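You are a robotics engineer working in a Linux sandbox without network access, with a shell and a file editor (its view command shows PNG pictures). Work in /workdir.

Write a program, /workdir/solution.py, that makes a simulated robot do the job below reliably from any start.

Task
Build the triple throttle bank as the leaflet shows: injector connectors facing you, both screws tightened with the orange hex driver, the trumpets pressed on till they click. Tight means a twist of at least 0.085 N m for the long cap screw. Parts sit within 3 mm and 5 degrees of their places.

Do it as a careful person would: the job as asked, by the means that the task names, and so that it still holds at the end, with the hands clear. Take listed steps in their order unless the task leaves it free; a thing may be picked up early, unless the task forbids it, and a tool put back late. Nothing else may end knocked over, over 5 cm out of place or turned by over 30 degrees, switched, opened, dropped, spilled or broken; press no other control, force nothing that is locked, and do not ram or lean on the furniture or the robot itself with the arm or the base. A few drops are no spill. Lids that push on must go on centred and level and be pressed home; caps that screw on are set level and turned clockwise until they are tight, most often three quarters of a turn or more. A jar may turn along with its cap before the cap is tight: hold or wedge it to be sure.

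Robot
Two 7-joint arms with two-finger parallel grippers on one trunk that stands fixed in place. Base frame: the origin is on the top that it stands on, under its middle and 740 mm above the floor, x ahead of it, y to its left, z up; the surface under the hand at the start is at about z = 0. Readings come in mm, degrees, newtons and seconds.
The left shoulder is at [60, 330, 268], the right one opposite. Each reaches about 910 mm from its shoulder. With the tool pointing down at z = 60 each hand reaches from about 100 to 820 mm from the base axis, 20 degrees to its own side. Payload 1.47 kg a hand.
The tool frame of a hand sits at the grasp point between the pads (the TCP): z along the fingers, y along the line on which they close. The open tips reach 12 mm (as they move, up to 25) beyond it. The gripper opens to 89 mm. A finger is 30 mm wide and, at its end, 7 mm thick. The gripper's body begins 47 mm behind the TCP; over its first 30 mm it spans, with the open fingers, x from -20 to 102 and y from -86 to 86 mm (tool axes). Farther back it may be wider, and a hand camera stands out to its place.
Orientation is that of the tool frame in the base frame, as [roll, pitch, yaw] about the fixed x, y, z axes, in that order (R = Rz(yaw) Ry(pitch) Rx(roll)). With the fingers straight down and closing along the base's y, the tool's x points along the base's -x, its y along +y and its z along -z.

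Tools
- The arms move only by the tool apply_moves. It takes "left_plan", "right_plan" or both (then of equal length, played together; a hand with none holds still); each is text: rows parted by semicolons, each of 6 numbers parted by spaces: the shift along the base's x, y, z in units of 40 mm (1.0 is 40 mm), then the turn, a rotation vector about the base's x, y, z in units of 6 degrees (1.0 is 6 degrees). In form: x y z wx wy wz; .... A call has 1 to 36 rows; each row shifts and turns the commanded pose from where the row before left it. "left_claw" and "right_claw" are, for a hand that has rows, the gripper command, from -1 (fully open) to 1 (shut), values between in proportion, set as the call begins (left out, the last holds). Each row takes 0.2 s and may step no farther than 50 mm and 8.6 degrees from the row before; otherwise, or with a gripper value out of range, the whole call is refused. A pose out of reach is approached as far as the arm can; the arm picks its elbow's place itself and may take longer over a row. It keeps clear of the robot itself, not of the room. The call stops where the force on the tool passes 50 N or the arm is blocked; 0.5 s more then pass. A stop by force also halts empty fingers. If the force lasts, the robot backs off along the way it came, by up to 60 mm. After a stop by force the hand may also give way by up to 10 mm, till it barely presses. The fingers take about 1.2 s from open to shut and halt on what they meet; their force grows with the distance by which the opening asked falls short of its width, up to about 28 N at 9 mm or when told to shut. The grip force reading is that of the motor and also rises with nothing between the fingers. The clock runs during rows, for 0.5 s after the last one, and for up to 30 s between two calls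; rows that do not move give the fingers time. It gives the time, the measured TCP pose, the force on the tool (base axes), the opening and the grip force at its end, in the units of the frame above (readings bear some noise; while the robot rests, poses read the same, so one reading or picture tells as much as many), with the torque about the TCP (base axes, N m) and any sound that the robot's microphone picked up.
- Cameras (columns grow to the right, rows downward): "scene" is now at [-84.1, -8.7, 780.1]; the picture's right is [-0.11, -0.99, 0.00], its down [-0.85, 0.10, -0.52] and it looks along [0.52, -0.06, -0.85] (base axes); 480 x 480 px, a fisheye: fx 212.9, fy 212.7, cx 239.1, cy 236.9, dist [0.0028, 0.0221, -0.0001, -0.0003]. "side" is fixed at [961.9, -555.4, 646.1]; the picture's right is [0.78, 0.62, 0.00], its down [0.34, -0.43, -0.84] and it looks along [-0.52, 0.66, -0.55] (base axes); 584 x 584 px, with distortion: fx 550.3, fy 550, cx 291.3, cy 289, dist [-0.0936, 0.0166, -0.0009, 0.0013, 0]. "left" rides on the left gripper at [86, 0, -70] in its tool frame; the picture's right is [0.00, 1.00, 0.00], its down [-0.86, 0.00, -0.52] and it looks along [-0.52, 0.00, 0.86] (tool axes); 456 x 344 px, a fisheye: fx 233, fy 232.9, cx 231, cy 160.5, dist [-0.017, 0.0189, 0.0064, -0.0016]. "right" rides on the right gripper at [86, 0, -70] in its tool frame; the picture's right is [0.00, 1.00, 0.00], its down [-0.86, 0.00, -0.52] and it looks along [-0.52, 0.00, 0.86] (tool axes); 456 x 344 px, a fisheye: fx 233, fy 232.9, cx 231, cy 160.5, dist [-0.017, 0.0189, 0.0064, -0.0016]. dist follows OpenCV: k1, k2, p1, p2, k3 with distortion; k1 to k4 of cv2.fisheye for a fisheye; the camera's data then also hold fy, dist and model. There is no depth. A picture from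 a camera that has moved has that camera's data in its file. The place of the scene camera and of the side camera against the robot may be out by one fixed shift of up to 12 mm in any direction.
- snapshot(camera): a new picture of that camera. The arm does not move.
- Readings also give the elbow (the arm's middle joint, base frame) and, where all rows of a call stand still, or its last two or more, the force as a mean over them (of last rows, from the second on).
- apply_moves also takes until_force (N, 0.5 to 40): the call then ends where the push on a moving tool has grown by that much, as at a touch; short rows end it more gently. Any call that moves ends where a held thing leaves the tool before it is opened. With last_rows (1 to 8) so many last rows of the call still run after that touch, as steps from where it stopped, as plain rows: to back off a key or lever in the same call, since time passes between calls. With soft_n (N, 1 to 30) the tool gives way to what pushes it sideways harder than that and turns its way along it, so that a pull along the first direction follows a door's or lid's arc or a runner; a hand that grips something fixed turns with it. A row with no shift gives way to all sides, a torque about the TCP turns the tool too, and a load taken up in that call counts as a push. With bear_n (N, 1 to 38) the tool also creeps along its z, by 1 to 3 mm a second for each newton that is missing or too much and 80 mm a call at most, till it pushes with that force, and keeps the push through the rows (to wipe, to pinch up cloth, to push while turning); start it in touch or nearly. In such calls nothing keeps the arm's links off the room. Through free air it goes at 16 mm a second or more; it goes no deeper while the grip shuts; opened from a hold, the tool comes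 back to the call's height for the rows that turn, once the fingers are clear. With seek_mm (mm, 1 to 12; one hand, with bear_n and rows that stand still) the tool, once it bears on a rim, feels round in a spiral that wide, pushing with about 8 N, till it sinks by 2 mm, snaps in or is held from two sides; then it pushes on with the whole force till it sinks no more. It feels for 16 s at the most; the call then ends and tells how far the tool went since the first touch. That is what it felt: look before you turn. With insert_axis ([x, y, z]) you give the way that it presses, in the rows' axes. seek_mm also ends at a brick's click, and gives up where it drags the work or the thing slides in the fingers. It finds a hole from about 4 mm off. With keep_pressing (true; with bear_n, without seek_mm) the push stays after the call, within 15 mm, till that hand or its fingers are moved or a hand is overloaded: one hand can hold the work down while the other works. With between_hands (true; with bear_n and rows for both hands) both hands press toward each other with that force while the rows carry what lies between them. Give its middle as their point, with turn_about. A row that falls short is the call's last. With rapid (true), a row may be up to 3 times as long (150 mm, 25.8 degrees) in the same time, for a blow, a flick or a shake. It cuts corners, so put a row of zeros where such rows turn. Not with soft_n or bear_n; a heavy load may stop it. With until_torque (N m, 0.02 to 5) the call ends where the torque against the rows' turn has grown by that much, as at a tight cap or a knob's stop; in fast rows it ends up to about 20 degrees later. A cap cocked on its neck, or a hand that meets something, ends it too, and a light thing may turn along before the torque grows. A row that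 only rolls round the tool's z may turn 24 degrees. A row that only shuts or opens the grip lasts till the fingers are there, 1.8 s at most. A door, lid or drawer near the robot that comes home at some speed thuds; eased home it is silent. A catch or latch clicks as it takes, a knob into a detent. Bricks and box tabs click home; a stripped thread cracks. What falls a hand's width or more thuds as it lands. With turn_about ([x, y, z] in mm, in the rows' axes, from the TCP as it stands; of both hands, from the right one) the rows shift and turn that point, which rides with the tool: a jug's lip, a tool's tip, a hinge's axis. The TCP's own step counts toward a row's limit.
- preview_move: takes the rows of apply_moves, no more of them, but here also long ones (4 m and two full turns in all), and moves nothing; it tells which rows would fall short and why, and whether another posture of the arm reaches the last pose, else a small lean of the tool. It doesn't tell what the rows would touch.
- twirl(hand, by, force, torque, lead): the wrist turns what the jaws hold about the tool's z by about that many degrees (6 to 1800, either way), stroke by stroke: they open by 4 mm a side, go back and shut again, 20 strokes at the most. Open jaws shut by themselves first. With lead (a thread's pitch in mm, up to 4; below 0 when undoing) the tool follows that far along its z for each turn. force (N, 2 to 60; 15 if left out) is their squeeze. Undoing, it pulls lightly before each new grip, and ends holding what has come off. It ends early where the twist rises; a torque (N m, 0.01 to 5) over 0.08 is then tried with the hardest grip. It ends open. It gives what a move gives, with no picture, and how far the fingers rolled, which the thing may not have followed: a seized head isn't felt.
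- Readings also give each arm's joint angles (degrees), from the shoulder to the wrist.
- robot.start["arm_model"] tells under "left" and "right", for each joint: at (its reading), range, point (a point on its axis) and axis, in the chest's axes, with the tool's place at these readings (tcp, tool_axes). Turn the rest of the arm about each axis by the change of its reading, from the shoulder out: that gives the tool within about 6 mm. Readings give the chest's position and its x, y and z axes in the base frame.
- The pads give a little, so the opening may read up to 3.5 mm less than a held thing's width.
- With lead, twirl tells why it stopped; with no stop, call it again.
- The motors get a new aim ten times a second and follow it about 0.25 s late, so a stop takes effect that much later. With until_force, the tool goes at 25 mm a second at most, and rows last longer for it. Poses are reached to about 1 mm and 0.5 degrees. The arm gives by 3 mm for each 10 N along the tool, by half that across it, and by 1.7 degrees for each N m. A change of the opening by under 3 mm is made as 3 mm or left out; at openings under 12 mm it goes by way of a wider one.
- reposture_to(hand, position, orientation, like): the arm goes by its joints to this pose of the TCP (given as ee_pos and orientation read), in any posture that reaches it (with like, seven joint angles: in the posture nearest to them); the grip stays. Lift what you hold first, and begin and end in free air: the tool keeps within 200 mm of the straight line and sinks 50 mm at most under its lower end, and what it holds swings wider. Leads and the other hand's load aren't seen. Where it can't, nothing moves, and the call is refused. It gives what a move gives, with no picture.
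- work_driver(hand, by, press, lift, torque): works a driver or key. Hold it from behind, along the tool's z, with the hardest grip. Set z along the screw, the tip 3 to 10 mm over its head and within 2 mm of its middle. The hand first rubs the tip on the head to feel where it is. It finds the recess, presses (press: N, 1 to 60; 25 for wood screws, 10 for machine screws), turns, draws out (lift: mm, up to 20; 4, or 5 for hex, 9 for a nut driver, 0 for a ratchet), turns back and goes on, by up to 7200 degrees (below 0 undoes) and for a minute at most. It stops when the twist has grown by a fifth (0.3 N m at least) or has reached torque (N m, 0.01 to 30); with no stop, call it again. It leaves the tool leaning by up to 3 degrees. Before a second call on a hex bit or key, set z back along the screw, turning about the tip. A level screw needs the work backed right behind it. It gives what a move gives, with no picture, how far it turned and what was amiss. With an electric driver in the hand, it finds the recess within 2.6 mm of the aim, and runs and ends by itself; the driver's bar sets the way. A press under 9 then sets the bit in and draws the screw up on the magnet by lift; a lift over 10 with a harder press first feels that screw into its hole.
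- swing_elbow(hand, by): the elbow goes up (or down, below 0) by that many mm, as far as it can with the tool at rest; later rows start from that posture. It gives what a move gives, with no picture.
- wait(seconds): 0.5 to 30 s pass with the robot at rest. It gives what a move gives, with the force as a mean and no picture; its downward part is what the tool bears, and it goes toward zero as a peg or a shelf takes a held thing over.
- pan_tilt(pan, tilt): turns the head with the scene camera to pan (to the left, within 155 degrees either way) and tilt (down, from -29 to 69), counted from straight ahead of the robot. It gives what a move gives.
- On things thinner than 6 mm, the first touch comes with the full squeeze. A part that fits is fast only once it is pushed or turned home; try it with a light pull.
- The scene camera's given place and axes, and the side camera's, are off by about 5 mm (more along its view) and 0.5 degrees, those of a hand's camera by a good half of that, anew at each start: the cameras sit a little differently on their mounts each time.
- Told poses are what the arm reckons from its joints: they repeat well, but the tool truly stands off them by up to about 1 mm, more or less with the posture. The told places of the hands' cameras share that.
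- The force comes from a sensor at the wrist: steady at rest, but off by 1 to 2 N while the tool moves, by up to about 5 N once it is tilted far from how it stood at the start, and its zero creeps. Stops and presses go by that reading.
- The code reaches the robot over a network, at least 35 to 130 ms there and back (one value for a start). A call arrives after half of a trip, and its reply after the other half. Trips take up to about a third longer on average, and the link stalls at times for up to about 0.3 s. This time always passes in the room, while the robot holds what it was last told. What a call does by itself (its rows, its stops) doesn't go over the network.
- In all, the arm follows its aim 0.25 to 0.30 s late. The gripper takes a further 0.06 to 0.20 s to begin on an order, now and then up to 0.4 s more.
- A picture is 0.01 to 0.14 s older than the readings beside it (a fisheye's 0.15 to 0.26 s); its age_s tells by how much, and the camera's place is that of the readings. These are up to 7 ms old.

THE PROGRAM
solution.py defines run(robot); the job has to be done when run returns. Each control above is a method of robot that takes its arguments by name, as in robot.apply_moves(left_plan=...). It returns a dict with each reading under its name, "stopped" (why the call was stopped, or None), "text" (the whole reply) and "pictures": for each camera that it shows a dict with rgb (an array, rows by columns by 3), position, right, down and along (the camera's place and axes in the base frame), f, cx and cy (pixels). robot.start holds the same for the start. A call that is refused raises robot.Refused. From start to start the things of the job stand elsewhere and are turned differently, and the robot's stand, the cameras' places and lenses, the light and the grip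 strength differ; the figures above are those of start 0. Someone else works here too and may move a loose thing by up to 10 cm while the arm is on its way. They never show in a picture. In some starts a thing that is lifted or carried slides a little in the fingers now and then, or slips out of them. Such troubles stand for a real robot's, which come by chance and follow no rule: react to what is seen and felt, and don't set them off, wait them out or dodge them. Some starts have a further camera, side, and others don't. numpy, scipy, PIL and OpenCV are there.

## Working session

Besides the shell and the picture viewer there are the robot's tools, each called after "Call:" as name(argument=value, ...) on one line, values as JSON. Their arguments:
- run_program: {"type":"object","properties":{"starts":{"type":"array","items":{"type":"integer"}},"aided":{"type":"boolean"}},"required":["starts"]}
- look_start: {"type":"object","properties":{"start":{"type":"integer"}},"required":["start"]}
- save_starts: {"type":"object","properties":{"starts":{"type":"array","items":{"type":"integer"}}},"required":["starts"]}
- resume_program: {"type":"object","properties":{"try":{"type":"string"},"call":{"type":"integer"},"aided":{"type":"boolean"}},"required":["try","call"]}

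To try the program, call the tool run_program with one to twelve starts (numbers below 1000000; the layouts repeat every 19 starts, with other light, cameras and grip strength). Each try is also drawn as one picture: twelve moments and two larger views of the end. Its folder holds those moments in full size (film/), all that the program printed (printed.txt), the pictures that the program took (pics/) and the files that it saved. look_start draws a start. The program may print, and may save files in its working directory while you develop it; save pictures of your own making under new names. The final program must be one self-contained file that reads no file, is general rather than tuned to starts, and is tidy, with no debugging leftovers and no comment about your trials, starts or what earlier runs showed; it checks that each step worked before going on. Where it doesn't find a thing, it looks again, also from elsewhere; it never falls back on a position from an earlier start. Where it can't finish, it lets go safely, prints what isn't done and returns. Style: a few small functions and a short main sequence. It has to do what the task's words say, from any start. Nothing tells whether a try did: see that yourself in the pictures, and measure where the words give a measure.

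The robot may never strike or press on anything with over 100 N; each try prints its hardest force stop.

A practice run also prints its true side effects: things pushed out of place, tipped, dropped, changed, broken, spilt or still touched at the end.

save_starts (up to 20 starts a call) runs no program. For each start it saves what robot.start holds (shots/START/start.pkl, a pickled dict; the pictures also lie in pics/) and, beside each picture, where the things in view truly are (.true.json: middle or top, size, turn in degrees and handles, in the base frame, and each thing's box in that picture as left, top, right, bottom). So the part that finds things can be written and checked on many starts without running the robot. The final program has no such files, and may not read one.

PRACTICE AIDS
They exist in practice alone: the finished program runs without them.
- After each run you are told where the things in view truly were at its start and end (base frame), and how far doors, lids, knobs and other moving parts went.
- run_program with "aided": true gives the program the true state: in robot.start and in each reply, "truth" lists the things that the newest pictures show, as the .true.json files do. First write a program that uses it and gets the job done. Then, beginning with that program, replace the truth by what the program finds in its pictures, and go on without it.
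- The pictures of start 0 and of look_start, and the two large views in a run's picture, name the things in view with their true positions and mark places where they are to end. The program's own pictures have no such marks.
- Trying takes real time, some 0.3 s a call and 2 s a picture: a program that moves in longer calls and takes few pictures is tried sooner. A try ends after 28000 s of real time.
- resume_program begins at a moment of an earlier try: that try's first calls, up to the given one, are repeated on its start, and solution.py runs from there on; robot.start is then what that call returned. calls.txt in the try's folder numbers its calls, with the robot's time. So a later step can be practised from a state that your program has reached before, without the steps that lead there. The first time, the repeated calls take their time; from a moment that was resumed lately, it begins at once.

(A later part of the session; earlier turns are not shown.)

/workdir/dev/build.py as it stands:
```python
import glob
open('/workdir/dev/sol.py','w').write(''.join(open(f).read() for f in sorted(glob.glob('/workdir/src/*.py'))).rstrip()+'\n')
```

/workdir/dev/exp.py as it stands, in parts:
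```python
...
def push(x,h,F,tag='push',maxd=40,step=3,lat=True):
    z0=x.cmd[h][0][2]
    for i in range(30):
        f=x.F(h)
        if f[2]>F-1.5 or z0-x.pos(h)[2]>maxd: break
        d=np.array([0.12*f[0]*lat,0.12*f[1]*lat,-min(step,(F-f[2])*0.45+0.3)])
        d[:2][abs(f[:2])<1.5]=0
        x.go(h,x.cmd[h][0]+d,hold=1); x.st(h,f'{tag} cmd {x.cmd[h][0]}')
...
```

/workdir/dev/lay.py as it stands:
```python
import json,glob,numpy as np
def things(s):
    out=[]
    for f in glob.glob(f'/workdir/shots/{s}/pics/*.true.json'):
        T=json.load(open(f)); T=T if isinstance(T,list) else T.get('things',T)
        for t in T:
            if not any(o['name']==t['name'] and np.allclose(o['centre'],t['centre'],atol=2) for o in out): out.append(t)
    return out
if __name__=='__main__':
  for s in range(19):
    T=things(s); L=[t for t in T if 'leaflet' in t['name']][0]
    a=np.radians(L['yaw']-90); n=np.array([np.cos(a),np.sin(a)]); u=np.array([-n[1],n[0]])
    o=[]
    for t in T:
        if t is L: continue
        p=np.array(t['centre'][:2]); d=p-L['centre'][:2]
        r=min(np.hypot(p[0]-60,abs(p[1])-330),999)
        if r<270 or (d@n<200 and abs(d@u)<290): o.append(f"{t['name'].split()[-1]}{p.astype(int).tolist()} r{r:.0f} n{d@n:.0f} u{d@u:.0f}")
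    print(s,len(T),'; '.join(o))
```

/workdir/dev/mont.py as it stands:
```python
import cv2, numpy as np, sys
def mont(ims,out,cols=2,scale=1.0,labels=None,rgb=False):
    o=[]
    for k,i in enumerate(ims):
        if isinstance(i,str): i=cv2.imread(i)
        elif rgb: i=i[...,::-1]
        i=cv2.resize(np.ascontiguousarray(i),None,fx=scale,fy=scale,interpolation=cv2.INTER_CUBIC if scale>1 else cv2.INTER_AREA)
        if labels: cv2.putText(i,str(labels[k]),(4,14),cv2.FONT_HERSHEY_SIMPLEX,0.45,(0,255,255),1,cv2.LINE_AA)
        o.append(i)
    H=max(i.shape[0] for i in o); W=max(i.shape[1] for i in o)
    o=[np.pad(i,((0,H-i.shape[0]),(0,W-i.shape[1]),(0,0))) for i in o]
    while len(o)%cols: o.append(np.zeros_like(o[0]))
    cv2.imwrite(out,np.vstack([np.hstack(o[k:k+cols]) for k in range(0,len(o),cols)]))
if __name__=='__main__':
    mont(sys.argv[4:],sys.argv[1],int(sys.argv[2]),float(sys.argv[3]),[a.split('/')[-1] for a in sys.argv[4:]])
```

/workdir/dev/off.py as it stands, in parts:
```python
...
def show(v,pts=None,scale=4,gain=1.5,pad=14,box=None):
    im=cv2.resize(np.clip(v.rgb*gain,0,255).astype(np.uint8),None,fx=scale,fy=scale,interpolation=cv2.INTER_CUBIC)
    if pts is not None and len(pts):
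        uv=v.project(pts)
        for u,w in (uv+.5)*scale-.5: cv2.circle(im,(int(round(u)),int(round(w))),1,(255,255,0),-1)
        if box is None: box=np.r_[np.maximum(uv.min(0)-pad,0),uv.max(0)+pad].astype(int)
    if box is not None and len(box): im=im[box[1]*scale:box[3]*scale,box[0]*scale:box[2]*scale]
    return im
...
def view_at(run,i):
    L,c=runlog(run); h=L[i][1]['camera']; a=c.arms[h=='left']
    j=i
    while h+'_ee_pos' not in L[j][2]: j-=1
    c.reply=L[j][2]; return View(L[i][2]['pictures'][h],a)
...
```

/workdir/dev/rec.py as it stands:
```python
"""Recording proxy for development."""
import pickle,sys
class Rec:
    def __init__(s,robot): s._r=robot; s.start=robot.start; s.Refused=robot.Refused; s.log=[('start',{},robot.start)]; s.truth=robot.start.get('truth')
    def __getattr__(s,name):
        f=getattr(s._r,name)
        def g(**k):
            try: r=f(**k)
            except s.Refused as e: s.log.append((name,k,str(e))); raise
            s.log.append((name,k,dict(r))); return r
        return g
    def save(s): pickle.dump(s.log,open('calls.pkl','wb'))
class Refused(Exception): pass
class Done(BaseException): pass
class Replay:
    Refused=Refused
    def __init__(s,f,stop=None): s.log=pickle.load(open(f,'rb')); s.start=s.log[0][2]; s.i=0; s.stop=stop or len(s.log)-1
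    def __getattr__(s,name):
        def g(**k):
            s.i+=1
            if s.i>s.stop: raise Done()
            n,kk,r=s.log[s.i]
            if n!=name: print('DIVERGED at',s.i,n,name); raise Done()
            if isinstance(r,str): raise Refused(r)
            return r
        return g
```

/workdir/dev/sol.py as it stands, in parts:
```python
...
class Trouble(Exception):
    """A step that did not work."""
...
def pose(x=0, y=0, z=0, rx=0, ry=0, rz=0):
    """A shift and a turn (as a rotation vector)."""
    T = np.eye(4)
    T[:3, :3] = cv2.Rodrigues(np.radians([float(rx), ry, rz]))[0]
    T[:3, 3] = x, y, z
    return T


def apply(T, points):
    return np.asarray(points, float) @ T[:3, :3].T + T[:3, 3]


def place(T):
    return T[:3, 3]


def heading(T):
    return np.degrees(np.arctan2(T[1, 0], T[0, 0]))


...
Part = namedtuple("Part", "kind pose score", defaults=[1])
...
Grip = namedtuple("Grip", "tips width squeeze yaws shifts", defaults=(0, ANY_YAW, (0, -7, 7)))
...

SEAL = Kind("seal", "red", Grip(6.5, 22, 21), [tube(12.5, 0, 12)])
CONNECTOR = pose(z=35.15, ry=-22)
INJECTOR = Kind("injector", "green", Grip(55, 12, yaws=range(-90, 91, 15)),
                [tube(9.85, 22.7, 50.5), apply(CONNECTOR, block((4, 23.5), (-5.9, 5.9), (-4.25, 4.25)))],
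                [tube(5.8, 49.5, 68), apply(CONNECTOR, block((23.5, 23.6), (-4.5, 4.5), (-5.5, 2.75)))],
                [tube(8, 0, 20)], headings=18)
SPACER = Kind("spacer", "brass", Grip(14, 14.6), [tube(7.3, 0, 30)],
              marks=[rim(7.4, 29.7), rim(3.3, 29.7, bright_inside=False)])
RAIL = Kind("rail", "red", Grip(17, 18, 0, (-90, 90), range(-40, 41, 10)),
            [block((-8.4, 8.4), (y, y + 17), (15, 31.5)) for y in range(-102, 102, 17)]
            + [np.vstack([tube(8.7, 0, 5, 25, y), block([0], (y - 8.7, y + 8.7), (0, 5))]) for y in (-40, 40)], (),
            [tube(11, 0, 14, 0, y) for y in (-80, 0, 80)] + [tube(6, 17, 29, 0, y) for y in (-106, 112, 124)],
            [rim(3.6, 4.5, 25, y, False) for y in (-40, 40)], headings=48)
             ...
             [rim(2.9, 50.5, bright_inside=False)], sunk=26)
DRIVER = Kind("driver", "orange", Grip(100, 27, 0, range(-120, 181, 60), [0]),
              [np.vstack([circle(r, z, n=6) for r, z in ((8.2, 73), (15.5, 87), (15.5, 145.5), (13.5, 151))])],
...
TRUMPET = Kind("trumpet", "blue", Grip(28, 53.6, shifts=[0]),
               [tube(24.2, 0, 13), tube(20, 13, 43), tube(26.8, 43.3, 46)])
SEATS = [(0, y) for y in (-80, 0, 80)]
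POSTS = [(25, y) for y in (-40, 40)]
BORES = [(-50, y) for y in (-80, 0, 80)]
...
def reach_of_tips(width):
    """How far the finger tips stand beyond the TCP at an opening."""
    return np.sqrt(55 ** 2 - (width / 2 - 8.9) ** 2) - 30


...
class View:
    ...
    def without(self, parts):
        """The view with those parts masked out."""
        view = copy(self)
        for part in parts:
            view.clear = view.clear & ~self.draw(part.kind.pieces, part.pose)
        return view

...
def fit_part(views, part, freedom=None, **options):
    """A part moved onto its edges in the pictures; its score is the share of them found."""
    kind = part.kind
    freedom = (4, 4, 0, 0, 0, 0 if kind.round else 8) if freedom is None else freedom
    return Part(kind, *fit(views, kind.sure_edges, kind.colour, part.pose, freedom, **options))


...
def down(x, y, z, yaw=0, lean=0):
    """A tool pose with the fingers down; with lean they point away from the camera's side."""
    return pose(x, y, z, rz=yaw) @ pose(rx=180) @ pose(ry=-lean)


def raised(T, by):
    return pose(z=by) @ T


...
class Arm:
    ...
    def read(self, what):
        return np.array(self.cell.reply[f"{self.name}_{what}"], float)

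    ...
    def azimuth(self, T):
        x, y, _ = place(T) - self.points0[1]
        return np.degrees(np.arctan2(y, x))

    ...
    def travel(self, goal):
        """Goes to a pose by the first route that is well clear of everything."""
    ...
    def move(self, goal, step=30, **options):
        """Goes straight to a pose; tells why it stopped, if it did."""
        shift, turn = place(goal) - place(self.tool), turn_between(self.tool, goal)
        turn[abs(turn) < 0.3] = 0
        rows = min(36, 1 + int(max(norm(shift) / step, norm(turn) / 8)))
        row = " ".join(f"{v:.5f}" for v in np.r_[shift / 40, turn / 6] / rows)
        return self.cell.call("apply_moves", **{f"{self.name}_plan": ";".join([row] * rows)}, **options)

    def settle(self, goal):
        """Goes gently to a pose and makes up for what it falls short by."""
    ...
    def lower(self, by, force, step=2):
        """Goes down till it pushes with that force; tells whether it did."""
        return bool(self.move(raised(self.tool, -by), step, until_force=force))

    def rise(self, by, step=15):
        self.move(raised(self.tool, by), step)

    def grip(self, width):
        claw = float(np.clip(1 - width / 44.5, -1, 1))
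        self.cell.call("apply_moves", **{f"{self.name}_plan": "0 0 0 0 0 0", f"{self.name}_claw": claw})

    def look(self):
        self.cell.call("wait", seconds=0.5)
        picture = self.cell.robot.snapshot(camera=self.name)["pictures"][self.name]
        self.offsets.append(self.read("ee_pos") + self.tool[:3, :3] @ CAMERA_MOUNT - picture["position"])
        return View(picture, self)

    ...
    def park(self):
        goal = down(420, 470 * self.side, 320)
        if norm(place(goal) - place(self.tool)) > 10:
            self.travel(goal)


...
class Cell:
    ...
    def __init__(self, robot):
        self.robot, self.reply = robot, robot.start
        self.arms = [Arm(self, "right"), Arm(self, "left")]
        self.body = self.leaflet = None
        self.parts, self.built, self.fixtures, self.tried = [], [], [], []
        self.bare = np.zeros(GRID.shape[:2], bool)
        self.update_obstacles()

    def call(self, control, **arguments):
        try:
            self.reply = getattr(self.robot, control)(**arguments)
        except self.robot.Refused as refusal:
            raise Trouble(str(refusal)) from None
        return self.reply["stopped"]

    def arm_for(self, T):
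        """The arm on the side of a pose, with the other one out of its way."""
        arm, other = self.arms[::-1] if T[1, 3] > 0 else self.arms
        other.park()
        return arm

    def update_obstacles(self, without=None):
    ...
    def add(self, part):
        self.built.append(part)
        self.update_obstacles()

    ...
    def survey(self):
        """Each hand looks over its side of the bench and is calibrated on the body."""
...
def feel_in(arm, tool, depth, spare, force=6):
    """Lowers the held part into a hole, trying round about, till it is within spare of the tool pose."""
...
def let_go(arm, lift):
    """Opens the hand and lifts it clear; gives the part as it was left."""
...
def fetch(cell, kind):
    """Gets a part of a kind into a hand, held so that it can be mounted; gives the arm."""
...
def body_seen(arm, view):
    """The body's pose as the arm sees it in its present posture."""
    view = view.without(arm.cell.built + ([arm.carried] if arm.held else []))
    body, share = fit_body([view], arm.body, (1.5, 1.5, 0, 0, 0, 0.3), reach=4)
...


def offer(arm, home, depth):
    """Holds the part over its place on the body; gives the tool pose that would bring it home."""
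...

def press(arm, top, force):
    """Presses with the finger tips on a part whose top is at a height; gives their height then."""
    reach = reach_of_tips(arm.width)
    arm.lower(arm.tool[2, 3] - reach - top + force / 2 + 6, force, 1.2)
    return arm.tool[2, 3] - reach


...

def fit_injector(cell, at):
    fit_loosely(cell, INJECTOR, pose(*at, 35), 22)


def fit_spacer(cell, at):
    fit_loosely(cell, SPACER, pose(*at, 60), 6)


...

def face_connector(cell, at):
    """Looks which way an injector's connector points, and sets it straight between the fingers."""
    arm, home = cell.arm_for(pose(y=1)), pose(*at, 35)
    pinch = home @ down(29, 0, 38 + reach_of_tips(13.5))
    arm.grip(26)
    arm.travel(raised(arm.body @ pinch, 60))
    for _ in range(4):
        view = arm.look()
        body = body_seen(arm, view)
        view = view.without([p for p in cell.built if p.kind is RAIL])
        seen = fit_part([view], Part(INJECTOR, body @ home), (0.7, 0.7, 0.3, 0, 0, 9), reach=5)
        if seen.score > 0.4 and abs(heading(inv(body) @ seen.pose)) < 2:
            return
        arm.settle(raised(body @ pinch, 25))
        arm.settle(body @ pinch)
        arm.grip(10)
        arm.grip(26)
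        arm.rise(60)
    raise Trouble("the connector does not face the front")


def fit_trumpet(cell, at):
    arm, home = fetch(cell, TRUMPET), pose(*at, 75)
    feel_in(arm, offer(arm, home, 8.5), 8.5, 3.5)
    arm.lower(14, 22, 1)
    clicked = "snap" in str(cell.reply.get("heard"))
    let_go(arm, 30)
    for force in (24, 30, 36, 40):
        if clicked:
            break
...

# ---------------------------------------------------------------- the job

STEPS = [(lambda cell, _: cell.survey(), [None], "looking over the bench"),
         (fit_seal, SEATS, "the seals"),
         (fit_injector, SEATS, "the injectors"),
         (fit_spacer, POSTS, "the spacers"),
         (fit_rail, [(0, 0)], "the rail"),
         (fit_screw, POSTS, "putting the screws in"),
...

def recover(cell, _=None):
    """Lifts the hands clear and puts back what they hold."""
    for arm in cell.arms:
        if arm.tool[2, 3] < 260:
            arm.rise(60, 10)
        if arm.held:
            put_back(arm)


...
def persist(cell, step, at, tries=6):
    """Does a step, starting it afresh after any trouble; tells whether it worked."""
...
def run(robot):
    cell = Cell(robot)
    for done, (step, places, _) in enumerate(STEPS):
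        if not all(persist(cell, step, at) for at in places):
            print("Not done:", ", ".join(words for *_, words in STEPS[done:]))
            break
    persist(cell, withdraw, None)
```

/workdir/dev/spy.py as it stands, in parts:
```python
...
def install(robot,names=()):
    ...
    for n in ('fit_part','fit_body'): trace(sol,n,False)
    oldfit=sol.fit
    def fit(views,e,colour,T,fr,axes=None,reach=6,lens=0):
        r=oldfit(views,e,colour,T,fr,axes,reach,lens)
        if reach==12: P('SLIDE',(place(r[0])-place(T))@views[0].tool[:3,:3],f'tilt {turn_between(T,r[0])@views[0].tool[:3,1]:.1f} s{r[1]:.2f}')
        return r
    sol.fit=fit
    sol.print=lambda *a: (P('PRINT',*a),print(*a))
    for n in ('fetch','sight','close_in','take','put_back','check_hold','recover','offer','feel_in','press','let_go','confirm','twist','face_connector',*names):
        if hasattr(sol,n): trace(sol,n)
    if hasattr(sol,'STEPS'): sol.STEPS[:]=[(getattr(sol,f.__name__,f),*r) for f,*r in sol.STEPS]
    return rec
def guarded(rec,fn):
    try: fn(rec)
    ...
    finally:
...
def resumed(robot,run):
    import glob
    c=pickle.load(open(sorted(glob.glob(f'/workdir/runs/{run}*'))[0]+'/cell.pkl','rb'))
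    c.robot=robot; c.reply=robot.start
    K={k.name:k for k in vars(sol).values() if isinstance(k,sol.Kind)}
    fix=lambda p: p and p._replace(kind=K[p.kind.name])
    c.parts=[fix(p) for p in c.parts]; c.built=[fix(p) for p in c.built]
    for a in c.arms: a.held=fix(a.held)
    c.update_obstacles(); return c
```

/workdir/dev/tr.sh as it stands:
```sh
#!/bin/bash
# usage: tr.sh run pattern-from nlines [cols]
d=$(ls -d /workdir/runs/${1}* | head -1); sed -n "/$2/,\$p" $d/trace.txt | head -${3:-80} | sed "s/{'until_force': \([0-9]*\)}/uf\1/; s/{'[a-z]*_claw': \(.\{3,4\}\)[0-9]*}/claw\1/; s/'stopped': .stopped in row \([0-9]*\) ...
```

```bash
cd /workdir; dev/tr.sh 033 '.' 300 | paste -sd' ' | sed 's/ #/\n#/g' | cut -c1-170 | grep -v uf8
```

```text
#1 1496s l [399.4 75.0 170.8 h-0.2 t0.4] F [-0.8 -0.4  0.3] w 62.9  
#3 look TRUE trumpet [400.0, 75.0, 99.0] y133.0 t0
#4 1499s l [399.2 75.1 164.6 h-36.9] F [-0.5 -0.8  0.8] w 62.9  
#5 1500s l [399.1 75.2 164.5 h-36.8] F [-0.5 -0.9  0.8] w 37.6 claw0.14 
#7 1504s l [399.8 74.8 146.2 h-36.8] F [-0.7 -0.4  1.4] w 37.6 uf3 {TOUCH r6}
#8 1505s l [399.7 74.8 146.1 h-36.8 t0.3] F [-0.6  0.7  6.1] w 37.6   ([76.0, 122.0], 0) [0.12, 0.0, 0.01]
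#9 1506s l [399.5 74.9 146.0 h-36.8 t0.5] F [-1.   0.1 10.6] w 38.0   ([76.0, 122.0], 0) [0.17, 0.01, 0.02]
#10 1507s l [398.8 75.3 145.8 h-36.8 t0.8] F [ 0.  -0.7 14.7] w 38.4   ([76.0, 123.0], 1) [0.18, -0.02, 0.02]
#11 1509s l [399.1 75.6 145.6 h-36.8 t1.0] F [-1.2 -0.4 19.9] w 38.8   ([76.0, 123.0], 1) [0.14, 0.07, 0.02]
#12 1510s l [398.4 75.6 145.5 h-36.7 t1.2] F [-1.5 -0.6 22.7] w 37.2   ([75.0, 123.0], 1) [0.18, 0.03, 0.02]
#13 1512s l [399.0 75.6 145.2 h-36.7 t1.2] F [ 0.5 -1.3 26.7] w 35.5  {'heard': 'snap'} ([75.0, 122.0], 1) [0.25, 0.12, 0.0]
#14 1514s l [398.8 75.5 145.1 h-36.7 t1.2] F [-0.3 -0.5 31.8] w 35.9   ([75.0, 122.0], 1) [0.36, 0.17, -0.01]
#15 1515s l [398.7 75.4 145.1 h-36.7 t1.4] F [-0.6 -0.7 36.5] w 36.5   ([75.0, 122.0], 1) [0.37, 0.19, -0.01]
#16 1516s l [399.0 75.6 145.2 h-36.7 t1.2] F [ 0.4 -1.1 26.8] w 35.5   ([75.0, 122.0], 1) [0.25, 0.1, -0.01]
#17 1517s l [399.2 75.6 145.2 h-36.6 t0.8] F [ 1.7 -0.6 17.3] w 35.1   ([75.0, 122.0], 1) [0.15, 0.05, 0.01]
#18 1519s l [399.6 75.0 145.2 h-36.6 t0.4] F [ 0.5 -1.8  8.3] w 34.4   ([75.0, 121.0], 0) [0.12, -0.04, 0.05]
#19 1520s l [399.6 75.2 146.0 h-36.5 t0.4] F [-0.7 -0.9  0.8] w 38.4  {'stopped': 'stopped in row 3 (left hand): the held thing left the tool; the commanded pose is now t
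#20 1521s l [399.0 75.5 171.4 h-36.6 t0.5] F [-0.7 -0.5  0.5] w 38.4  
#21 1522s l [399.7 75.3 165.1 h-36.6] F [-0.5 -0.4  0.6] w 38.4  
#22 1522s l [399.6 75.3 165.1 h-36.6] F [-0.6 -0.6  0.8] w 38.4 claw0.14 
#25 1527s l [400.1 74.4 145.0 h-36.6] F [-1.  -0.6  1.4] w 38.4 uf3 {TOUCH r7}
#26 1528s l [400.1 74.5 144.9 h-36.6] F [-0.7 -1.3  5.6] w 38.4   ([75.0, 121.0], 0) [0.17, -0.11, 0.02]
#27 1529s l [400.1 74.6 144.9 h-36.6 t0.3] F [-1.1 -0.3 10.7] w 38.8   ([75.0, 121.0], 0) [0.21, -0.07, 0.01]
#28 1531s l [400.7 75.1 145.0 h-36.5] F [-1.8  0.9 16.1] w 36.9   ([75.0, 121.0], 0) [0.3, -0.02, 0.0]
#29 1533s l [400.8 75.1 144.7 h-36.3 t0.4] F [-1.2  1.5 19.2] w 36.5   ([75.0, 121.0], 0) [0.36, 0.01, -0.04]
#30 1534s l [400.9 75.3 144.6 h-36.3 t0.3] F [-3.   1.7 24.3] w 36.9   ([75.0, 121.0], 0) [0.37, 0.16, -0.01]
#31 1536s l [400.9 75.2 144.2 h-36.3 t0.4] F [-3.9  2.8 29.5] w 37.6   ([75.0, 121.0], 0) [0.43, 0.21, -0.02]
#32 1538s l [400.6 75.3 144.8 h-36.5 t0.7] F [-5.8  4.3 36.6] w 34.8   ([75.0, 121.0], 0) [0.67, 0.24, -0.12]
#33 1539s l [400.8 75.6 144.6 h-36.5 t0.6] F [-2.8  2.8 26. ] w 35.9   ([75.0, 121.0], 0) [0.46, 0.15, -0.02]
#34 1541s l [401.0 75.6 144.7 h-36.5] F [-1.3  0.7 15.7] w 34.8   ([75.0, 121.0], 0) [0.35, 0.05, 0.0]
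#35 1542s l [399.8 74.9 145.1 h-36.4] F [-1.3 -0.6  1.6] w 38.0  {'stopped': 'stopped in row 3 (left hand): the held thing left the tool; the commanded pose is now the me
#36 1544s l [399.8 75.1 170.0 h-36.5] F [-0.5 -0.6  0.6] w 38.0  
#37 1545s l [398.9 75.1 164.2 h0.1] F [-0.8 -1.   0.9] w 38.0  
#38 1546s l [399.0 74.9 164.6 h-0.1] F [-0.8 -0.9  0.8] w 38.0 claw0.14 
#42 1552s l [399.2 74.8 144.8 h-0.0] F [-1.  -0.4  1.4] w 38.0 uf3 {TOUCH r7}
#43 1553s l [399.1 75.0 144.8 h-0.1 t0.4] F [-0.6 -1.4  5.5] w 38.0   ([75.0, 121.0], 0) [0.17, -0.07, 0.03]
#44 1554s l [399.0 75.1 144.7 h-0.1 t0.5] F [-1.  -0.1 10.7] w 38.4   ([75.0, 121.0], 0) [0.2, -0.01, 0.02]
#45 1555s l [399.0 75.3 144.6 h-0.1 t0.7] F [-1.5 -0.4 15.3] w 38.8   ([75.0, 121.0], 0) [0.22, 0.03, 0.03]
#46 1557s l [398.7 77.1 145.3 h0.1 t0.9] F [ 0.1  1.9 20.2] w 34.0   ([75.0, 121.0], 0) [0.4, 0.04, -0.03]
#47 1558s l [398.7 77.2 145.0 h0.1 t1.0] F [-0.2  1.7 24.4] w 35.1   ([75.0, 121.0], 0) [0.29, 0.13, -0.02]
#48 1560s l [398.6 77.3 145.0 h0.1 t1.1] F [-1.   1.7 29.3] w 35.9   ([75.0, 121.0], 0) [0.33, 0.18, -0.01]
#49 1561s l [398.6 77.3 144.9 h0.1 t1.2] F [-1.3  2.6 34. ] w 36.5   ([75.0, 121.0], 0) [0.4, 0.22, -0.02]
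#50 1562s l [398.4 77.6 144.8 h0.1 t1.6] F [ 0.4  2.6 38.3] w 36.9   ([75.0, 121.0], 0) [0.33, 0.23, -0.03]
#51 1564s l [398.5 77.1 145.0 h0.1 t1.1] F [-0.7  2.3 29.7] w 35.9   ([75.0, 121.0], 0) [0.35, 0.16, -0.01]
#52 1565s l [398.6 76.7 145.2 h0.1 t0.9] F [ 0.2  1.5 19.7] w 34.8   ([75.0, 121.0], 0) [0.32, 0.01, -0.01]
#53 1566s l [398.8 76.5 145.2 h0.1 t0.5] F [-0.8  1.7 10.9] w 34.4   ([75.0, 121.0], 0) [0.24, 0.01, 0.0]
#54 1567s l [398.8 74.8 145.2 h0.0] F [-0.8 -0.7  0.5] w 38.0  {'stopped': 'stopped in row 3 (left hand): the held thing left the tool; the commanded pose is now the meas
#55 1568s l [398.5 75.2 170.4 h0.1 t0.4] F [-0.9 -0.5  0.5] w 38.0  
```

```bash
cd /workdir && for s in 0 3 10; do echo == $s; sed -n '/> face_connector/,/> fetch  trumpet/p' runs/026_start$s/trace.txt | grep "face_connector\|fit_part\|look" | sed 's/^ *//; s/TRUE seal [^T]*//; s/TRUE rail [^T]*//; s/= fit_part () injector.*-> injector/FIT /' | paste -sd' ' | sed 's/ #/\n#/g; s/ > face/\n> face/g' | cut -c1-150 | head -24; done
```

```text
== 0
> face_connector  (0 -80)
#567 look TRUE injector [457.0, -5.0, 69.0] y90.0 t1  FIT [449.2 -5.1 34.9 h-1.2] s0.80
> face_connector  (0 0)
#571 look TRUE injector [457.0, 75.0, 69.0] y89.0 t0  FIT [449.2 74.8 34.9 h1.9] s0.81
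> face_connector  (0 80)
#575 look TRUE injector [457.0, 155.0, 69.0] y90.0 t0 FIT [449.3 154.8 34.9 h-2.8] s0.74
#585 look TRUE injector [457.0, 155.0, 69.0] y90.0 t0 FIT [449.3 154.8 34.9 h-2.9] s0.83
#598 look TRUE injector [457.0, 155.0, 69.0] y90.0 t0 FIT [449.3 155.1 34.9 h-3.0] s0.80
#607 look TRUE injector [457.0, 155.0, 69.0] y91.0 t0 FIT [449.5 155.1 34.9 h-2.4] s0.79 ! face_connector the connector does not face the front
> face_connector  (0 80)
#621 look TRUE injector [457.0, 155.0, 69.0] y91.0 t0 FIT [449.2 154.7 34.9 h-1.9] s0.83
#632 look TRUE injector [457.0, 155.0, 69.0] y90.0 t0 FIT [449.6 154.8 34.9 h-4.1] s0.72
#645 look TRUE injector [457.0, 155.0, 69.0] y89.0 t0 FIT [449.2 155.1 34.9 h-2.6] s0.82
#655 look TRUE injector [457.0, 155.0, 69.0] y89.0 t0 FIT [449.0 154.9 34.9 h-2.6] s0.81 ! face_connector the connector does not face the front
> face_connector  (0 80)
#669 look TRUE injector [457.0, 155.0, 69.0] y90.0 t0 FIT [449.4 154.8 34.9 h-3.6] s0.75
#678 look TRUE injector [457.0, 155.0, 69.0] y89.0 t0 FIT [449.4 154.6 34.9 h-4.4] s0.68
#685 look TRUE injector [457.0, 155.0, 69.0] y89.0 t0 FIT [448.9 154.9 34.9 h-3.7] s0.90
#700 look TRUE injector [457.0, 155.0, 69.0] y90.0 t0 FIT [449.5 154.9 34.9 h-2.6] s0.77 ! face_connector the connector does not face the front
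> face_connector  (0 80)
#711 look TRUE injector [457.0, 155.0, 69.0] y90.0 t0 FIT [449.3 154.9 34.9 h-2.8] s0.86
#718 look TRUE injector [457.0, 155.0, 69.0] y91.0 t0 FIT [449.2 155.1 34.9 h-1.9] s0.81
#726 look TRUE injector [457.0, 155.0, 69.0] y90.0 t0 FIT [449.6 155.4 34.9 h-2.0] s0.79
#733 look TRUE injector [457.0, 155.0, 69.0] y90.0 t0 FIT [449.2 155.5 34.9 h-2.9] s0.79 ! face_connector the connector does not face the front
== 3
> face_connector  (0 -80)
#623 look TRUE injector [458.0, -105.0, 69.0] y91.0 t0 FIT [449.7 -105.0 34.9 h3.8] s0.77
#636 look TRUE injector [458.0, -105.0, 69.0] y90.0 t0 FIT [449.8 -105.2 34.8 h2.6] s0.89
#648 look TRUE injector [458.0, -105.0, 69.0] y90.0 t0 FIT [449.9 -105.2 34.8 h3.3] s0.86
#656 look TRUE injector [458.0, -105.0, 69.0] y90.0 t0 FIT [449.9 -105.1 34.8 h2.3] s0.75 ! face_connector the connector does not face the front
> face_connector  (0 -80)
#670 look TRUE injector [458.0, -105.0, 69.0] y90.0 t0 FIT [450.2 -105.0 34.8 h3.4] s0.77
#681 look TRUE injector [458.0, -105.0, 69.0] y89.0 t0 FIT [450.1 -104.7 34.8 h1.2] s0.88
> face_connector  (0 0)
#685 look TRUE injector [458.0, -25.0, 69.0] y90.0 t0  FIT [449.8 -25.1 34.8 h-2.8] s0.81
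#694 look TRUE injector [458.0, -25.0, 69.0] y90.0 t1  FIT [449.8 -24.6 34.8 h1.5] s0.80
> face_connector  (0 80)
#698 look TRUE injector [457.0, 55.0, 69.0] y88.0 t1  FIT [450.1 55.6 34.8 h0.7] s0.74
== 10
> face_connector  (0 -80)
#753 look TRUE injector [457.0, -106.0, 69.0] y86.0 t0  FIT [450.2 -105.7 34.9 h-2.0] s0.77
> face_connector  (0 0)
#757 look TRUE injector [457.0, -25.0, 69.0] y93.0 t0  FIT [450.3 -25.2 35.0 h4.0] s0.79
#765 look TRUE injector [457.0, -25.0, 69.0] y91.0 t0  FIT [450.4 -25.4 34.9 h0.1] s0.81
> face_connector  (0 80)
#769 look TRUE injector [458.0, 55.0, 69.0] y91.0 t1 FIT [450.7 54.8 34.8 h0.8] s0.89
```

```bash
cd /workdir && grep -h "claw0.7[0-9]\|_claw': 0.77" runs/026_start{0,3,10}/trace.txt | sed 's/.* w \([0-9.]*\) .*/\1/' | paste -sd' '; for s in 10 3 0; do echo == $s; sed -n '/> fetch  driver/,/> face_connector/p' runs/026_start$s/trace.txt | grep "HELD\|SLIDE\|work_\|< offer\|PRINT\|fit_body\|< twist" | sed 's/^ *//; s/{.by.: 3600[^}]*}//; s/= fit_body () .* -> /body /' | cut -c1-230; done
```

```text
12.7 13.1 13.1 13.1 13.1 13.1 13.1 13.1 13.1 13.1 12.7 12.7 13.1 13.1 13.1 13.1 13.1 13.1 13.1 13.1 13.1 12.8 13.1 12.8 13.1 13.1 13.1 13.2
== 10
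#548 HELD driver err(tool) [ 1.1 -0.6 -0. ] tilt 0 dyaw -30 w 26.8
SLIDE [2.2 0.1 0.1] tilt 1.2 s1.00
body ([450.0 -25.2 0.0 h0.1] 0.72)
< offer [475.7 -65.0 232.2 h-0.0 t1.2]
#552 726s work_ l [475.5 -63.9 232.5 h164.6 t0.8] F [-0.5 -0.5 -1.3] w 26.8  {'turned': 411.0}
#554 786s work_ l [475.8 -63.2 230.1 h148.0 t1.6] F [ 0.2 -0.4 -1.1] w 26.8  {'turned': 664.0}
#556 849s work_ l [476.9 -60.4 227.8 h-7.3 t0.6] F [ 0.1 -0.9  0.1] w 26.8  {'stopped': 'the bit has found no recess', 'turned': 0.0}
PRINT Trouble: the screw is not tight.
#561 HELD driver err(tool) [-0.5  0.2 -1.4] tilt 3 dyaw -30 w 26.8
SLIDE [-4.5  0.1 -0.1] tilt -2.4 s0.96
#589 HELD driver err(tool) [ 0.2 -0.1 -0.1] tilt 0 dyaw -30 w 26.8
SLIDE [ 0.9  0.1 -0.3] tilt 0.5 s1.00
body ([450.1 -25.1 0.0 h0.1] 0.71)
< offer [475.1 -65.0 232.1 h0.4 t0.3]
#595 958s work_ l [474.1 -62.9 227.1 h141.9] F [ 0.  -0.8 -1.3] w 26.8  {'turned': 634.0}
#597 968s work_ l [475.5 -63.4 222.2 h47.4 t0.9] F [-0.3 -0.6  0.5] w 26.8  {'stopped': 'the twist has grown', 'turned': 32.0}
< twist 0.26
#609 HELD driver err(tool) [ 0.2 -0.2 -1.6] tilt 0 dyaw -30 w 26.8
SLIDE [ 1.7  0.2 -1.8] tilt 1.0 s1.00
body ([449.8 -25.2 0.0 h0.1] 0.71)
< offer [474.9 15.2 230.4 h0.3 t1.3]
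#611 1044s work_ l [477.2 14.7 231.8 h-41.1 t1.5] F [-0.2 -0.6 -0.4] w 26.8  {'stopped': 'the bit has found no recess', 'turned': 0.0}
PRINT Trouble: the screw is not tight.
#616 HELD driver err(tool) [-1.2 -0.5 -0.2] tilt 2 dyaw -29 w 26.8
SLIDE [-0.9 -0.1 -0.3] tilt -0.5 s1.00
#725 HELD driver err(tool) [-0.2  0.2 -0.5] tilt 2 dyaw -90 w 26.8
SLIDE [0.4 0.2 0.1] tilt 0.2 s1.00
body ([450.1 -25.0 0.0 h-0.1] 0.74)
< offer [477.2 14.5 232.2 h0.5]
#729 1244s work_ l [474.0 14.7 235.0 h175.9 t2.1] F [ 0.3 -0.8 -1.5] w 26.8  {'turned': 381.0}
#731 1294s work_ l [473.3 15.8 233.3 h176.6 t2.4] F [ 0.5 -0.7 -1.5] w 26.8  {'turned': 291.0}
#733 1351s work_ l [472.9 16.5 231.4 h-178.7 t2.7] F [ 0.4 -0.5 -1.8] w 26.8  {'turned': 674.0}
#735 1395s work_ l [474.6 15.3 222.6 h20.5 t2.8] F [ 0.4 -0.9 -0.1] w 26.8  {'stopped': 'the twist has grown', 'turned': 66.0}
< twist 0.23
#745 HELD driver err(tool) [-0.   0.8 -1.1] tilt 3 dyaw -89 w 26.8
SLIDE [-2.9  0.2  0.2] tilt -1.6 s0.96
== 3
#529 HELD driver err(tool) [ 1.1 -0.5 -0.7] tilt 0 dyaw -29 w 26.8
SLIDE [ 1.5 -0.1 -0.1] tilt 0.7 s0.65
body ([449.4 -24.7 -0.0 h0.1] 0.81)
< offer [474.6 -64.2 232.7 h0.8]
#533 706s work_ l [474.0 -61.2 233.0 h-61.4 t0.4] F [ 0.   0.3 -0.2] w 26.8  {'stopped': 'the bit has found no recess', 'turned': 0.0}
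PRINT Trouble: the screw is not tight.
#538 HELD driver err(tool) [ 0.3  0.2 -0.9] tilt 0 dyaw -29 w 26.8
SLIDE [1.4 0.1 0.2] tilt 0.6 s0.58
#569 HELD driver err(tool) [ 1.4  1.5 -0.7] tilt 1 dyaw -91 w 26.8
SLIDE [ 1.4  0.3 -0.3] tilt 0.7 s0.51
body ([449.1 -24.7 -0.0 h0.0] 0.80)
< offer [473.6 -65.3 233.5 h-1.4 t0.4]
#571 824s work_ l [472.0 -61.1 234.5 h166.0 t1.3] F [ 0.   0.5 -1.7] w 26.8  {'turned': 331.0}
#573 879s work_ l [474.2 -63.5 234.0 h138.0 t0.6] F [ 0.6  0.  -1.9] w 26.8  {'turned': 141.0}
#575 940s work_ l [473.7 -62.0 231.2 h151.3 t0.4] F [ 0.2  0.2 -1.8] w 26.8  {'turned': 634.0}
#577 980s work_ l [473.2 -63.5 223.3 h-62.4 t1.1] F [ 0.5  0.4 -0.3] w 26.8  {'stopped': 'the twist has grown', 'turned': 707.0}
< twist 0.23
#588 HELD driver err(tool) [ 1.5  1.6 -1.8] tilt 1 dyaw -92 w 26.8
SLIDE [ 0.5  0.8 -0.1] tilt 0.2 s0.60
body ([449.3 -24.8 -0.0 h-0.0] 0.76)
< offer [473.7 14.6 233.5 h-1.5 t0.4]
#592 1062s work_ l [472.0 17.1 233.4 h173.9 t0.4] F [-0.1  0.3 -1.9] w 26.8  {'turned': 382.0}
#594 1118s work_ l [474.1 15.9 224.6 h157.6 t1.1] F [-1.3  0.5  4.9] w 26.8  {'turned': 978.0}
#596 1166s work_ l [472.2 16.7 232.4 h176.5 t1.2] F [-0.3  0.3 -1.7] w 26.8  {'turned': 301.0}
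#598 1192s work_ l [473.4 15.9 222.6 h-74.3 t2.0] F [ 0.3  0.2 -0.3] w 26.8  {'stopped': 'the twist has grown', 'turned': 20.0}
< twist 0.18
#607 HELD driver err(tool) [-0.6  1.7 -2.2] tilt 3 dyaw -92 w 26.8
SLIDE [-2.7  0.7 -1.3] tilt -1.7 s0.70
== 0
#517 HELD driver err(tool) [ 0.7 -0.5 -0. ] tilt 0 dyaw -30 w 26.8
SLIDE [ 0.2  0.2 -0.1] tilt 0.1 s1.00
body ([448.7 75.1 -0.0 h0.3] 0.71)
< offer [473.1 35.1 231.9 h0.9]
#521 722s work_ l [472.6 36.2 232.7 h176.4] F [-0.3 -0.2 -0.2] w 26.8  {'turned': 381.0}
#523 775s work_ l [472.3 35.3 230.1 h-174.5 t0.5] F [-0.1 -0.4 -0.4] w 26.8  {'turned': 908.0}
#525 826s work_ l [472.1 35.4 231.9 h173.8 t0.9] F [-0.5 -0.3  0. ] w 26.8  {'turned': 311.0}
#527 853s work_ l [474.2 35.8 222.2 h-74.6 t1.4] F [-0.4 -0.7  1.1] w 26.8  {'stopped': 'the twist has grown', 'turned': 3.0}
< twist 0.20
#537 HELD driver err(tool) [-0.8 -0.1 -0.7] tilt 1 dyaw -29 w 26.8
SLIDE [-3.   0.2 -1. ] tilt -1.6 s1.00
body ([448.5 75.0 -0.0 h0.0] 0.75)
< offer [472.2 115.1 230.9 h0.6 t1.5]
#539 929s work_ l [469.8 115.2 232.0 h-172.9] F [-0.5 -0.3 -0.3] w 26.8  {'turned': 412.0}
#541 980s work_ l [469.0 115.4 229.6 h-157.4 t0.6] F [-0.3 -0.6 -0.6] w 26.8  {'turned': 969.0}
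#543 1040s work_ l [468.4 114.9 228.3 h-165.0] F [-0.8 -0.7 -0.6] w 26.8  {'turned': 401.0}
#545 1050s work_ l [471.6 115.0 222.1 h45.6 t3.3] F [-0.4 -0.1  0.7] w 26.8  {'stopped': 'the twist has grown', 'turned': 29.0}
< twist 0.27
#557 HELD driver err(tool) [-0.6 -0.1 -0.6] tilt 1 dyaw -30 w 26.8
SLIDE [-3.7  0.3 -0.3] tilt -2.0 s0.77
```

```bash
cd /workdir && python3 - <<'E'
import sys; sys.path.insert(0,'/workdir/dev')
from off import *
ims=[]
for run,i in (('026_start10',548),('026_start10',561),('026_start10',609),('026_start10',616),('026_start3',529),('026_start3',588),('026_start3',607),('026_start0',537)):
    v=view_at(run,i)
    ims.append(show(v,None,3,1.4,box=(176,60,286,250)))
cv2.imwrite('my/drv.png',np.vstack([np.hstack(ims[:4]),np.hstack(ims[4:])])[...,::-1])
E
```

```text
(no output)
```

View /workdir/my/drv.png

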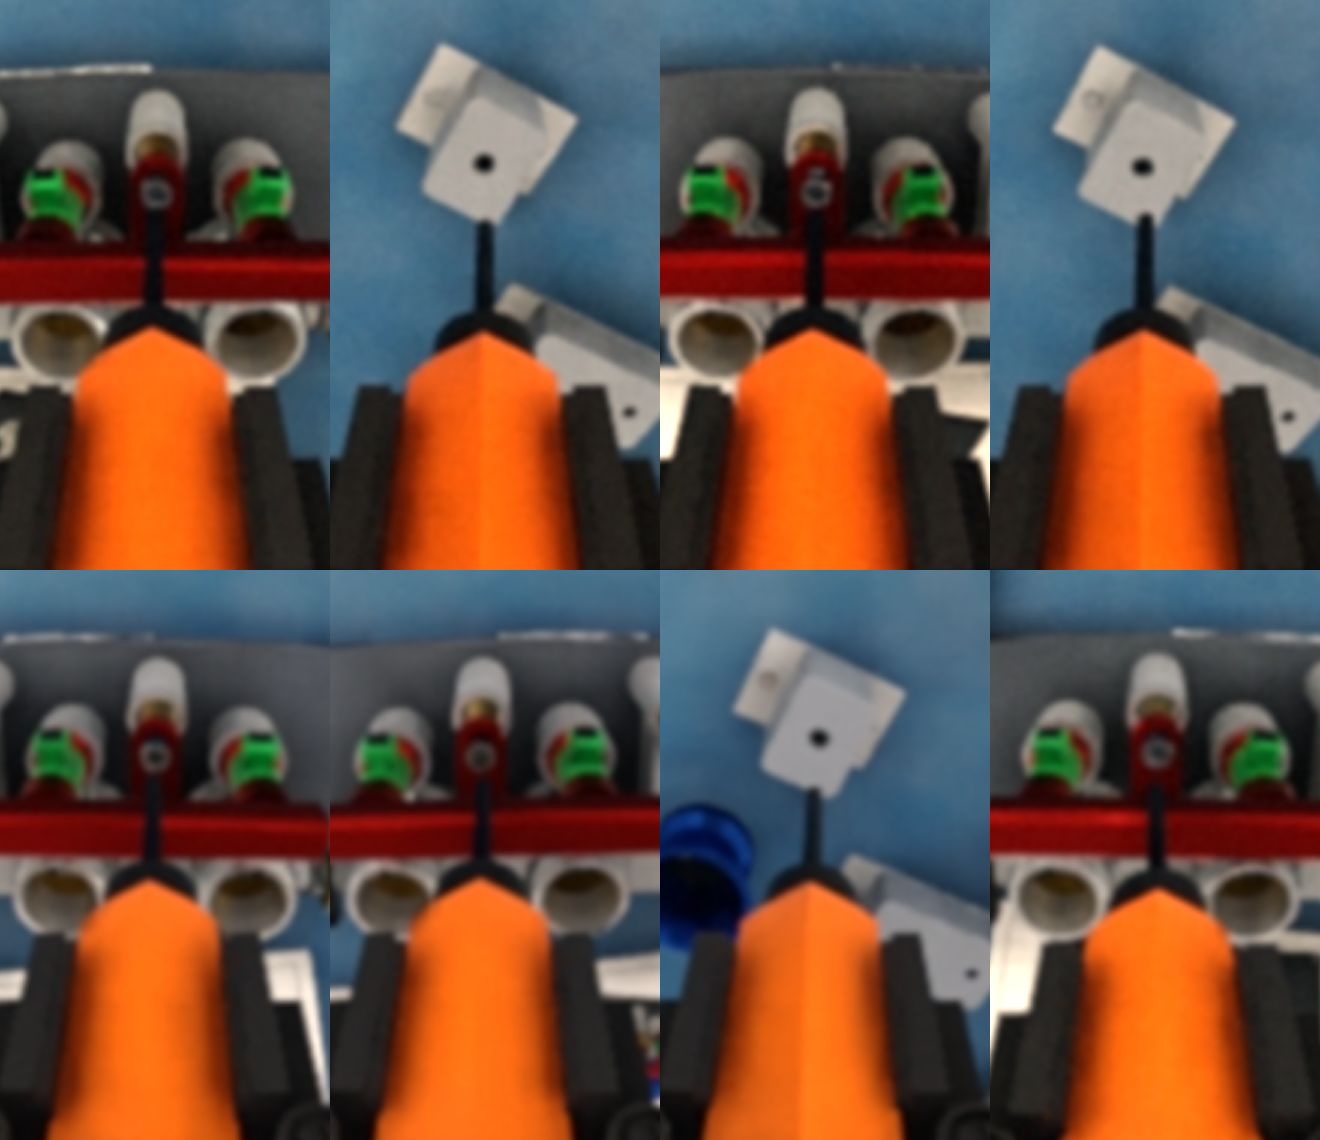

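```bash
cd /workdir && cp -r src src_026 && python3 - <<'E'
import re
def sub(f,a,b):
    s=open(f).read(); assert s.count(a)==1,(f,a,s.count(a)); open(f,'w').write(s.replace(a,b))
sub('src/b_things.py','Grip(6.5, 22, 21)','Grip(2.5, 22, 20.5)')
sub('src/b_things.py','Grip(100, 27, 0,','Grip(89, 27, 0,')
sub('src/e_arm.py','''    def rise(self, by, step=15):
        self.move(raised(self.tool, by), step)
''','''    def push(self, force):
        """Pushes straight down and eases off; the aim leans toward the shoulder, as the arm gives outward."""
        way = apply(pose(rz=self.azimuth(self.tool)), (-0.35, 0, -1)) / 1.55
        self.lower(10, 3, 1)
        self.move(pose(*way * (force + 6)) @ self.tool, 1.2, until_force=force - 2)
        self.move(pose(*way * -self.read("contact_force")[2]) @ self.tool, 3)

    def rise(self, by, step=15):
        goal = raised(self.tool, by)
        if "left the tool" in str(self.move(goal, step)):
            self.move(goal, step)
''')
sub('src/f_cell.py','''        self.body = self.leaflet = None
''','''        self.arm, self.body, self.leaflet, self.sounds = None, None, None, ""
''')
sub('src/f_cell.py','''        return self.reply["stopped"]
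''','''        self.sounds += str(self.reply.get("heard") or "")
        return self.reply["stopped"]
''')
sub('src/f_cell.py','''        arm, other = self.arms[::-1] if T[1, 3] > 0 else self.arms
        other.park()
        return arm
''','''        self.arm, other = self.arms[::-1] if T[1, 3] > 0 else self.arms
        other.park()
        return self.arm
''')
s=open('src/h_steps.py').read()
a=s.index('def press(arm'); b=s.index('def fit_injector')
s=s[:a]+'''def reach_for(cell, tips, width):
    """Brings the tips of the empty hand, at an opening, to a point on the body; gives the arm."""
    arm, local = cell.arm, raised(down(*tips), reach_of_tips(width))
    arm.grip(width)
    arm.travel(raised(arm.body @ local, 50))
    tool = body_seen(arm, arm.look()) @ local
    arm.settle(raised(tool, 20))
    arm.settle(tool)
    return arm


def seen_at(arm, kind, home):
    """Looks at a part in its place on the body; gives its pose against that place."""
    view = arm.look()
    place_seen = body_seen(arm, view) @ home
    view = view.without([p for p in arm.cell.built if p.kind is RAIL and kind is INJECTOR])
    seen = fit_part([view], Part(kind, place_seen), (0.7, 0.7, 3, 0, 0, 0 if kind.round else 9), reach=5)
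    if seen.score < 0.3:
        raise Trouble(f"the {kind.name} is not in its place")
    return inv(place_seen) @ seen.pose


def fit_loosely(cell, kind, home, depth, spare=5):
    """Mounts a part as far as it sinks into its place by itself."""
    arm = fetch(cell, kind)
    feel_in(arm, offer(arm, home, depth), depth, spare)
    let_go(arm, 40)
    seen_at(arm, kind, home)
    cell.add(Part(kind, arm.body @ home))


def fit_seal(cell, at):
    fit_loosely(cell, SEAL, pose(*at, 47), 3, 7)


def press_seal(cell, at):
    """Pushes a seal home in the full grip, since finger tips would sink into the rubber."""
    arm = reach_for(cell, (*at, 53.5), 31)
    arm.grip(0)
    arm.push(28)
    arm.grip(31)
    arm.rise(40)
    if norm(place(seen_at(arm, SEAL, pose(*at, 45)))) > 2.5:
        raise Trouble("the seal does not go home")


'''+s[b:]
s=s.replace('fit_loosely(cell, SPACER, pose(*at, 60), 6)','fit_loosely(cell, SPACER, pose(*at, 60), 6, 2.4)')
a=s.index('def face_connector'); b=s.index('# ---------------------------------------------------------------- the job')
s=s[:a]+'''def face_connector(cell, at):
    """Sets an injector's connector straight between the fingers."""
    arm = reach_for(cell, (at[0] + 29, at[1], 73), 26)
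    arm.grip(10)
    pinched = 12 < arm.width < 14.5
    arm.grip(26)
    arm.rise(60)
    if not pinched or abs(heading(seen_at(arm, INJECTOR, pose(*at, 35)))) > 7:
        raise Trouble("the connector does not face the front")


def fit_trumpet(cell, at):
    cell.sounds = ""
    fit_loosely(cell, TRUMPET, pose(*at, 76), 7.5, 2.5)


def press_trumpet(cell, at):
    """Presses on a trumpet's rim with the finger tips till it clicks."""
    arm = reach_for(cell, (*at, 126), 37)
    for force in (24, 32, 40):
        if "snap" not in cell.sounds:
            arm.push(force)
    arm.rise(30)
    if "snap" not in cell.sounds:
        raise Trouble("the trumpet did not click")
    seen_at(arm, TRUMPET, pose(*at, 75))


'''+s[b:]
a=s.index('STEPS = '); b=s.index('def recover')
s=s[:a]+'''STEPS = [("looking over the bench", [None], [lambda cell, _: cell.survey()]),
         ("the seals", SEATS, [fit_seal, press_seal]),
         ("the injectors", SEATS, [fit_injector]),
         ("the spacers", POSTS, [fit_spacer]),
         ("the rail", [(0, 0)], [fit_rail]),
         ("putting the screws in", POSTS, [fit_screw]),
         ("tightening the screws", POSTS, [tighten]),
         ("putting the driver back", [None], [return_driver]),
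         ("setting the connectors straight", SEATS, [face_connector]),
         ("the trumpets", BORES, [fit_trumpet, press_trumpet])]


'''+s[b:]
s=s.replace('''    for done, (step, places, _) in enumerate(STEPS):
        if not all(persist(cell, step, at) for at in places):
            print("Not done:", ", ".join(words for *_, words in STEPS[done:]))''','''    for done, (_, places, steps) in enumerate(STEPS):
        if not all(persist(cell, step, at) for at in places for step in steps):
            print("Not done:", ", ".join(words for words, *_ in STEPS[done:]))''')
open('src/h_steps.py','w').write(s)
sub('dev/spy.py',"""'press','let_go','confirm','twist','face_connector',*names)""","""'press_seal','press_trumpet','let_go','seen_at','twist','face_connector',*names)""")
sub('dev/spy.py',"""sol.STEPS[:]=[(getattr(sol,f.__name__,f),*r) for f,*r in sol.STEPS]""","""sol.STEPS[:]=[(w,p,[getattr(sol,f.__name__,f) for f in fs]) for w,p,fs in sol.STEPS]
    oldtake=sol.take
    def take(arm,part,hold):
        oldtake(arm,part,hold)
        if part.kind is sol.DRIVER: arm.look()
    sol.take=take""")
sub('dev/spy.py',"""    c.robot=robot; c.reply=robot.start
""","""    c.robot=robot; c.reply=robot.start; c.sounds=''
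""")
E
cat > dev/wrapper.py <<'E'
import sys; sys.path.insert(0,'/workdir/dev')
import sol, spy
def run(robot): spy.guarded(spy.install(robot), sol.run)
E
cp dev/wrapper.py solution.py; python3 dev/build.py; python3 -c "import sys; sys.path.insert(0,'dev'); import sol"; python3 -m pyflakes dev/sol.py 2>&1 | head
```

```text
python3.13: No module named pyflakes
```

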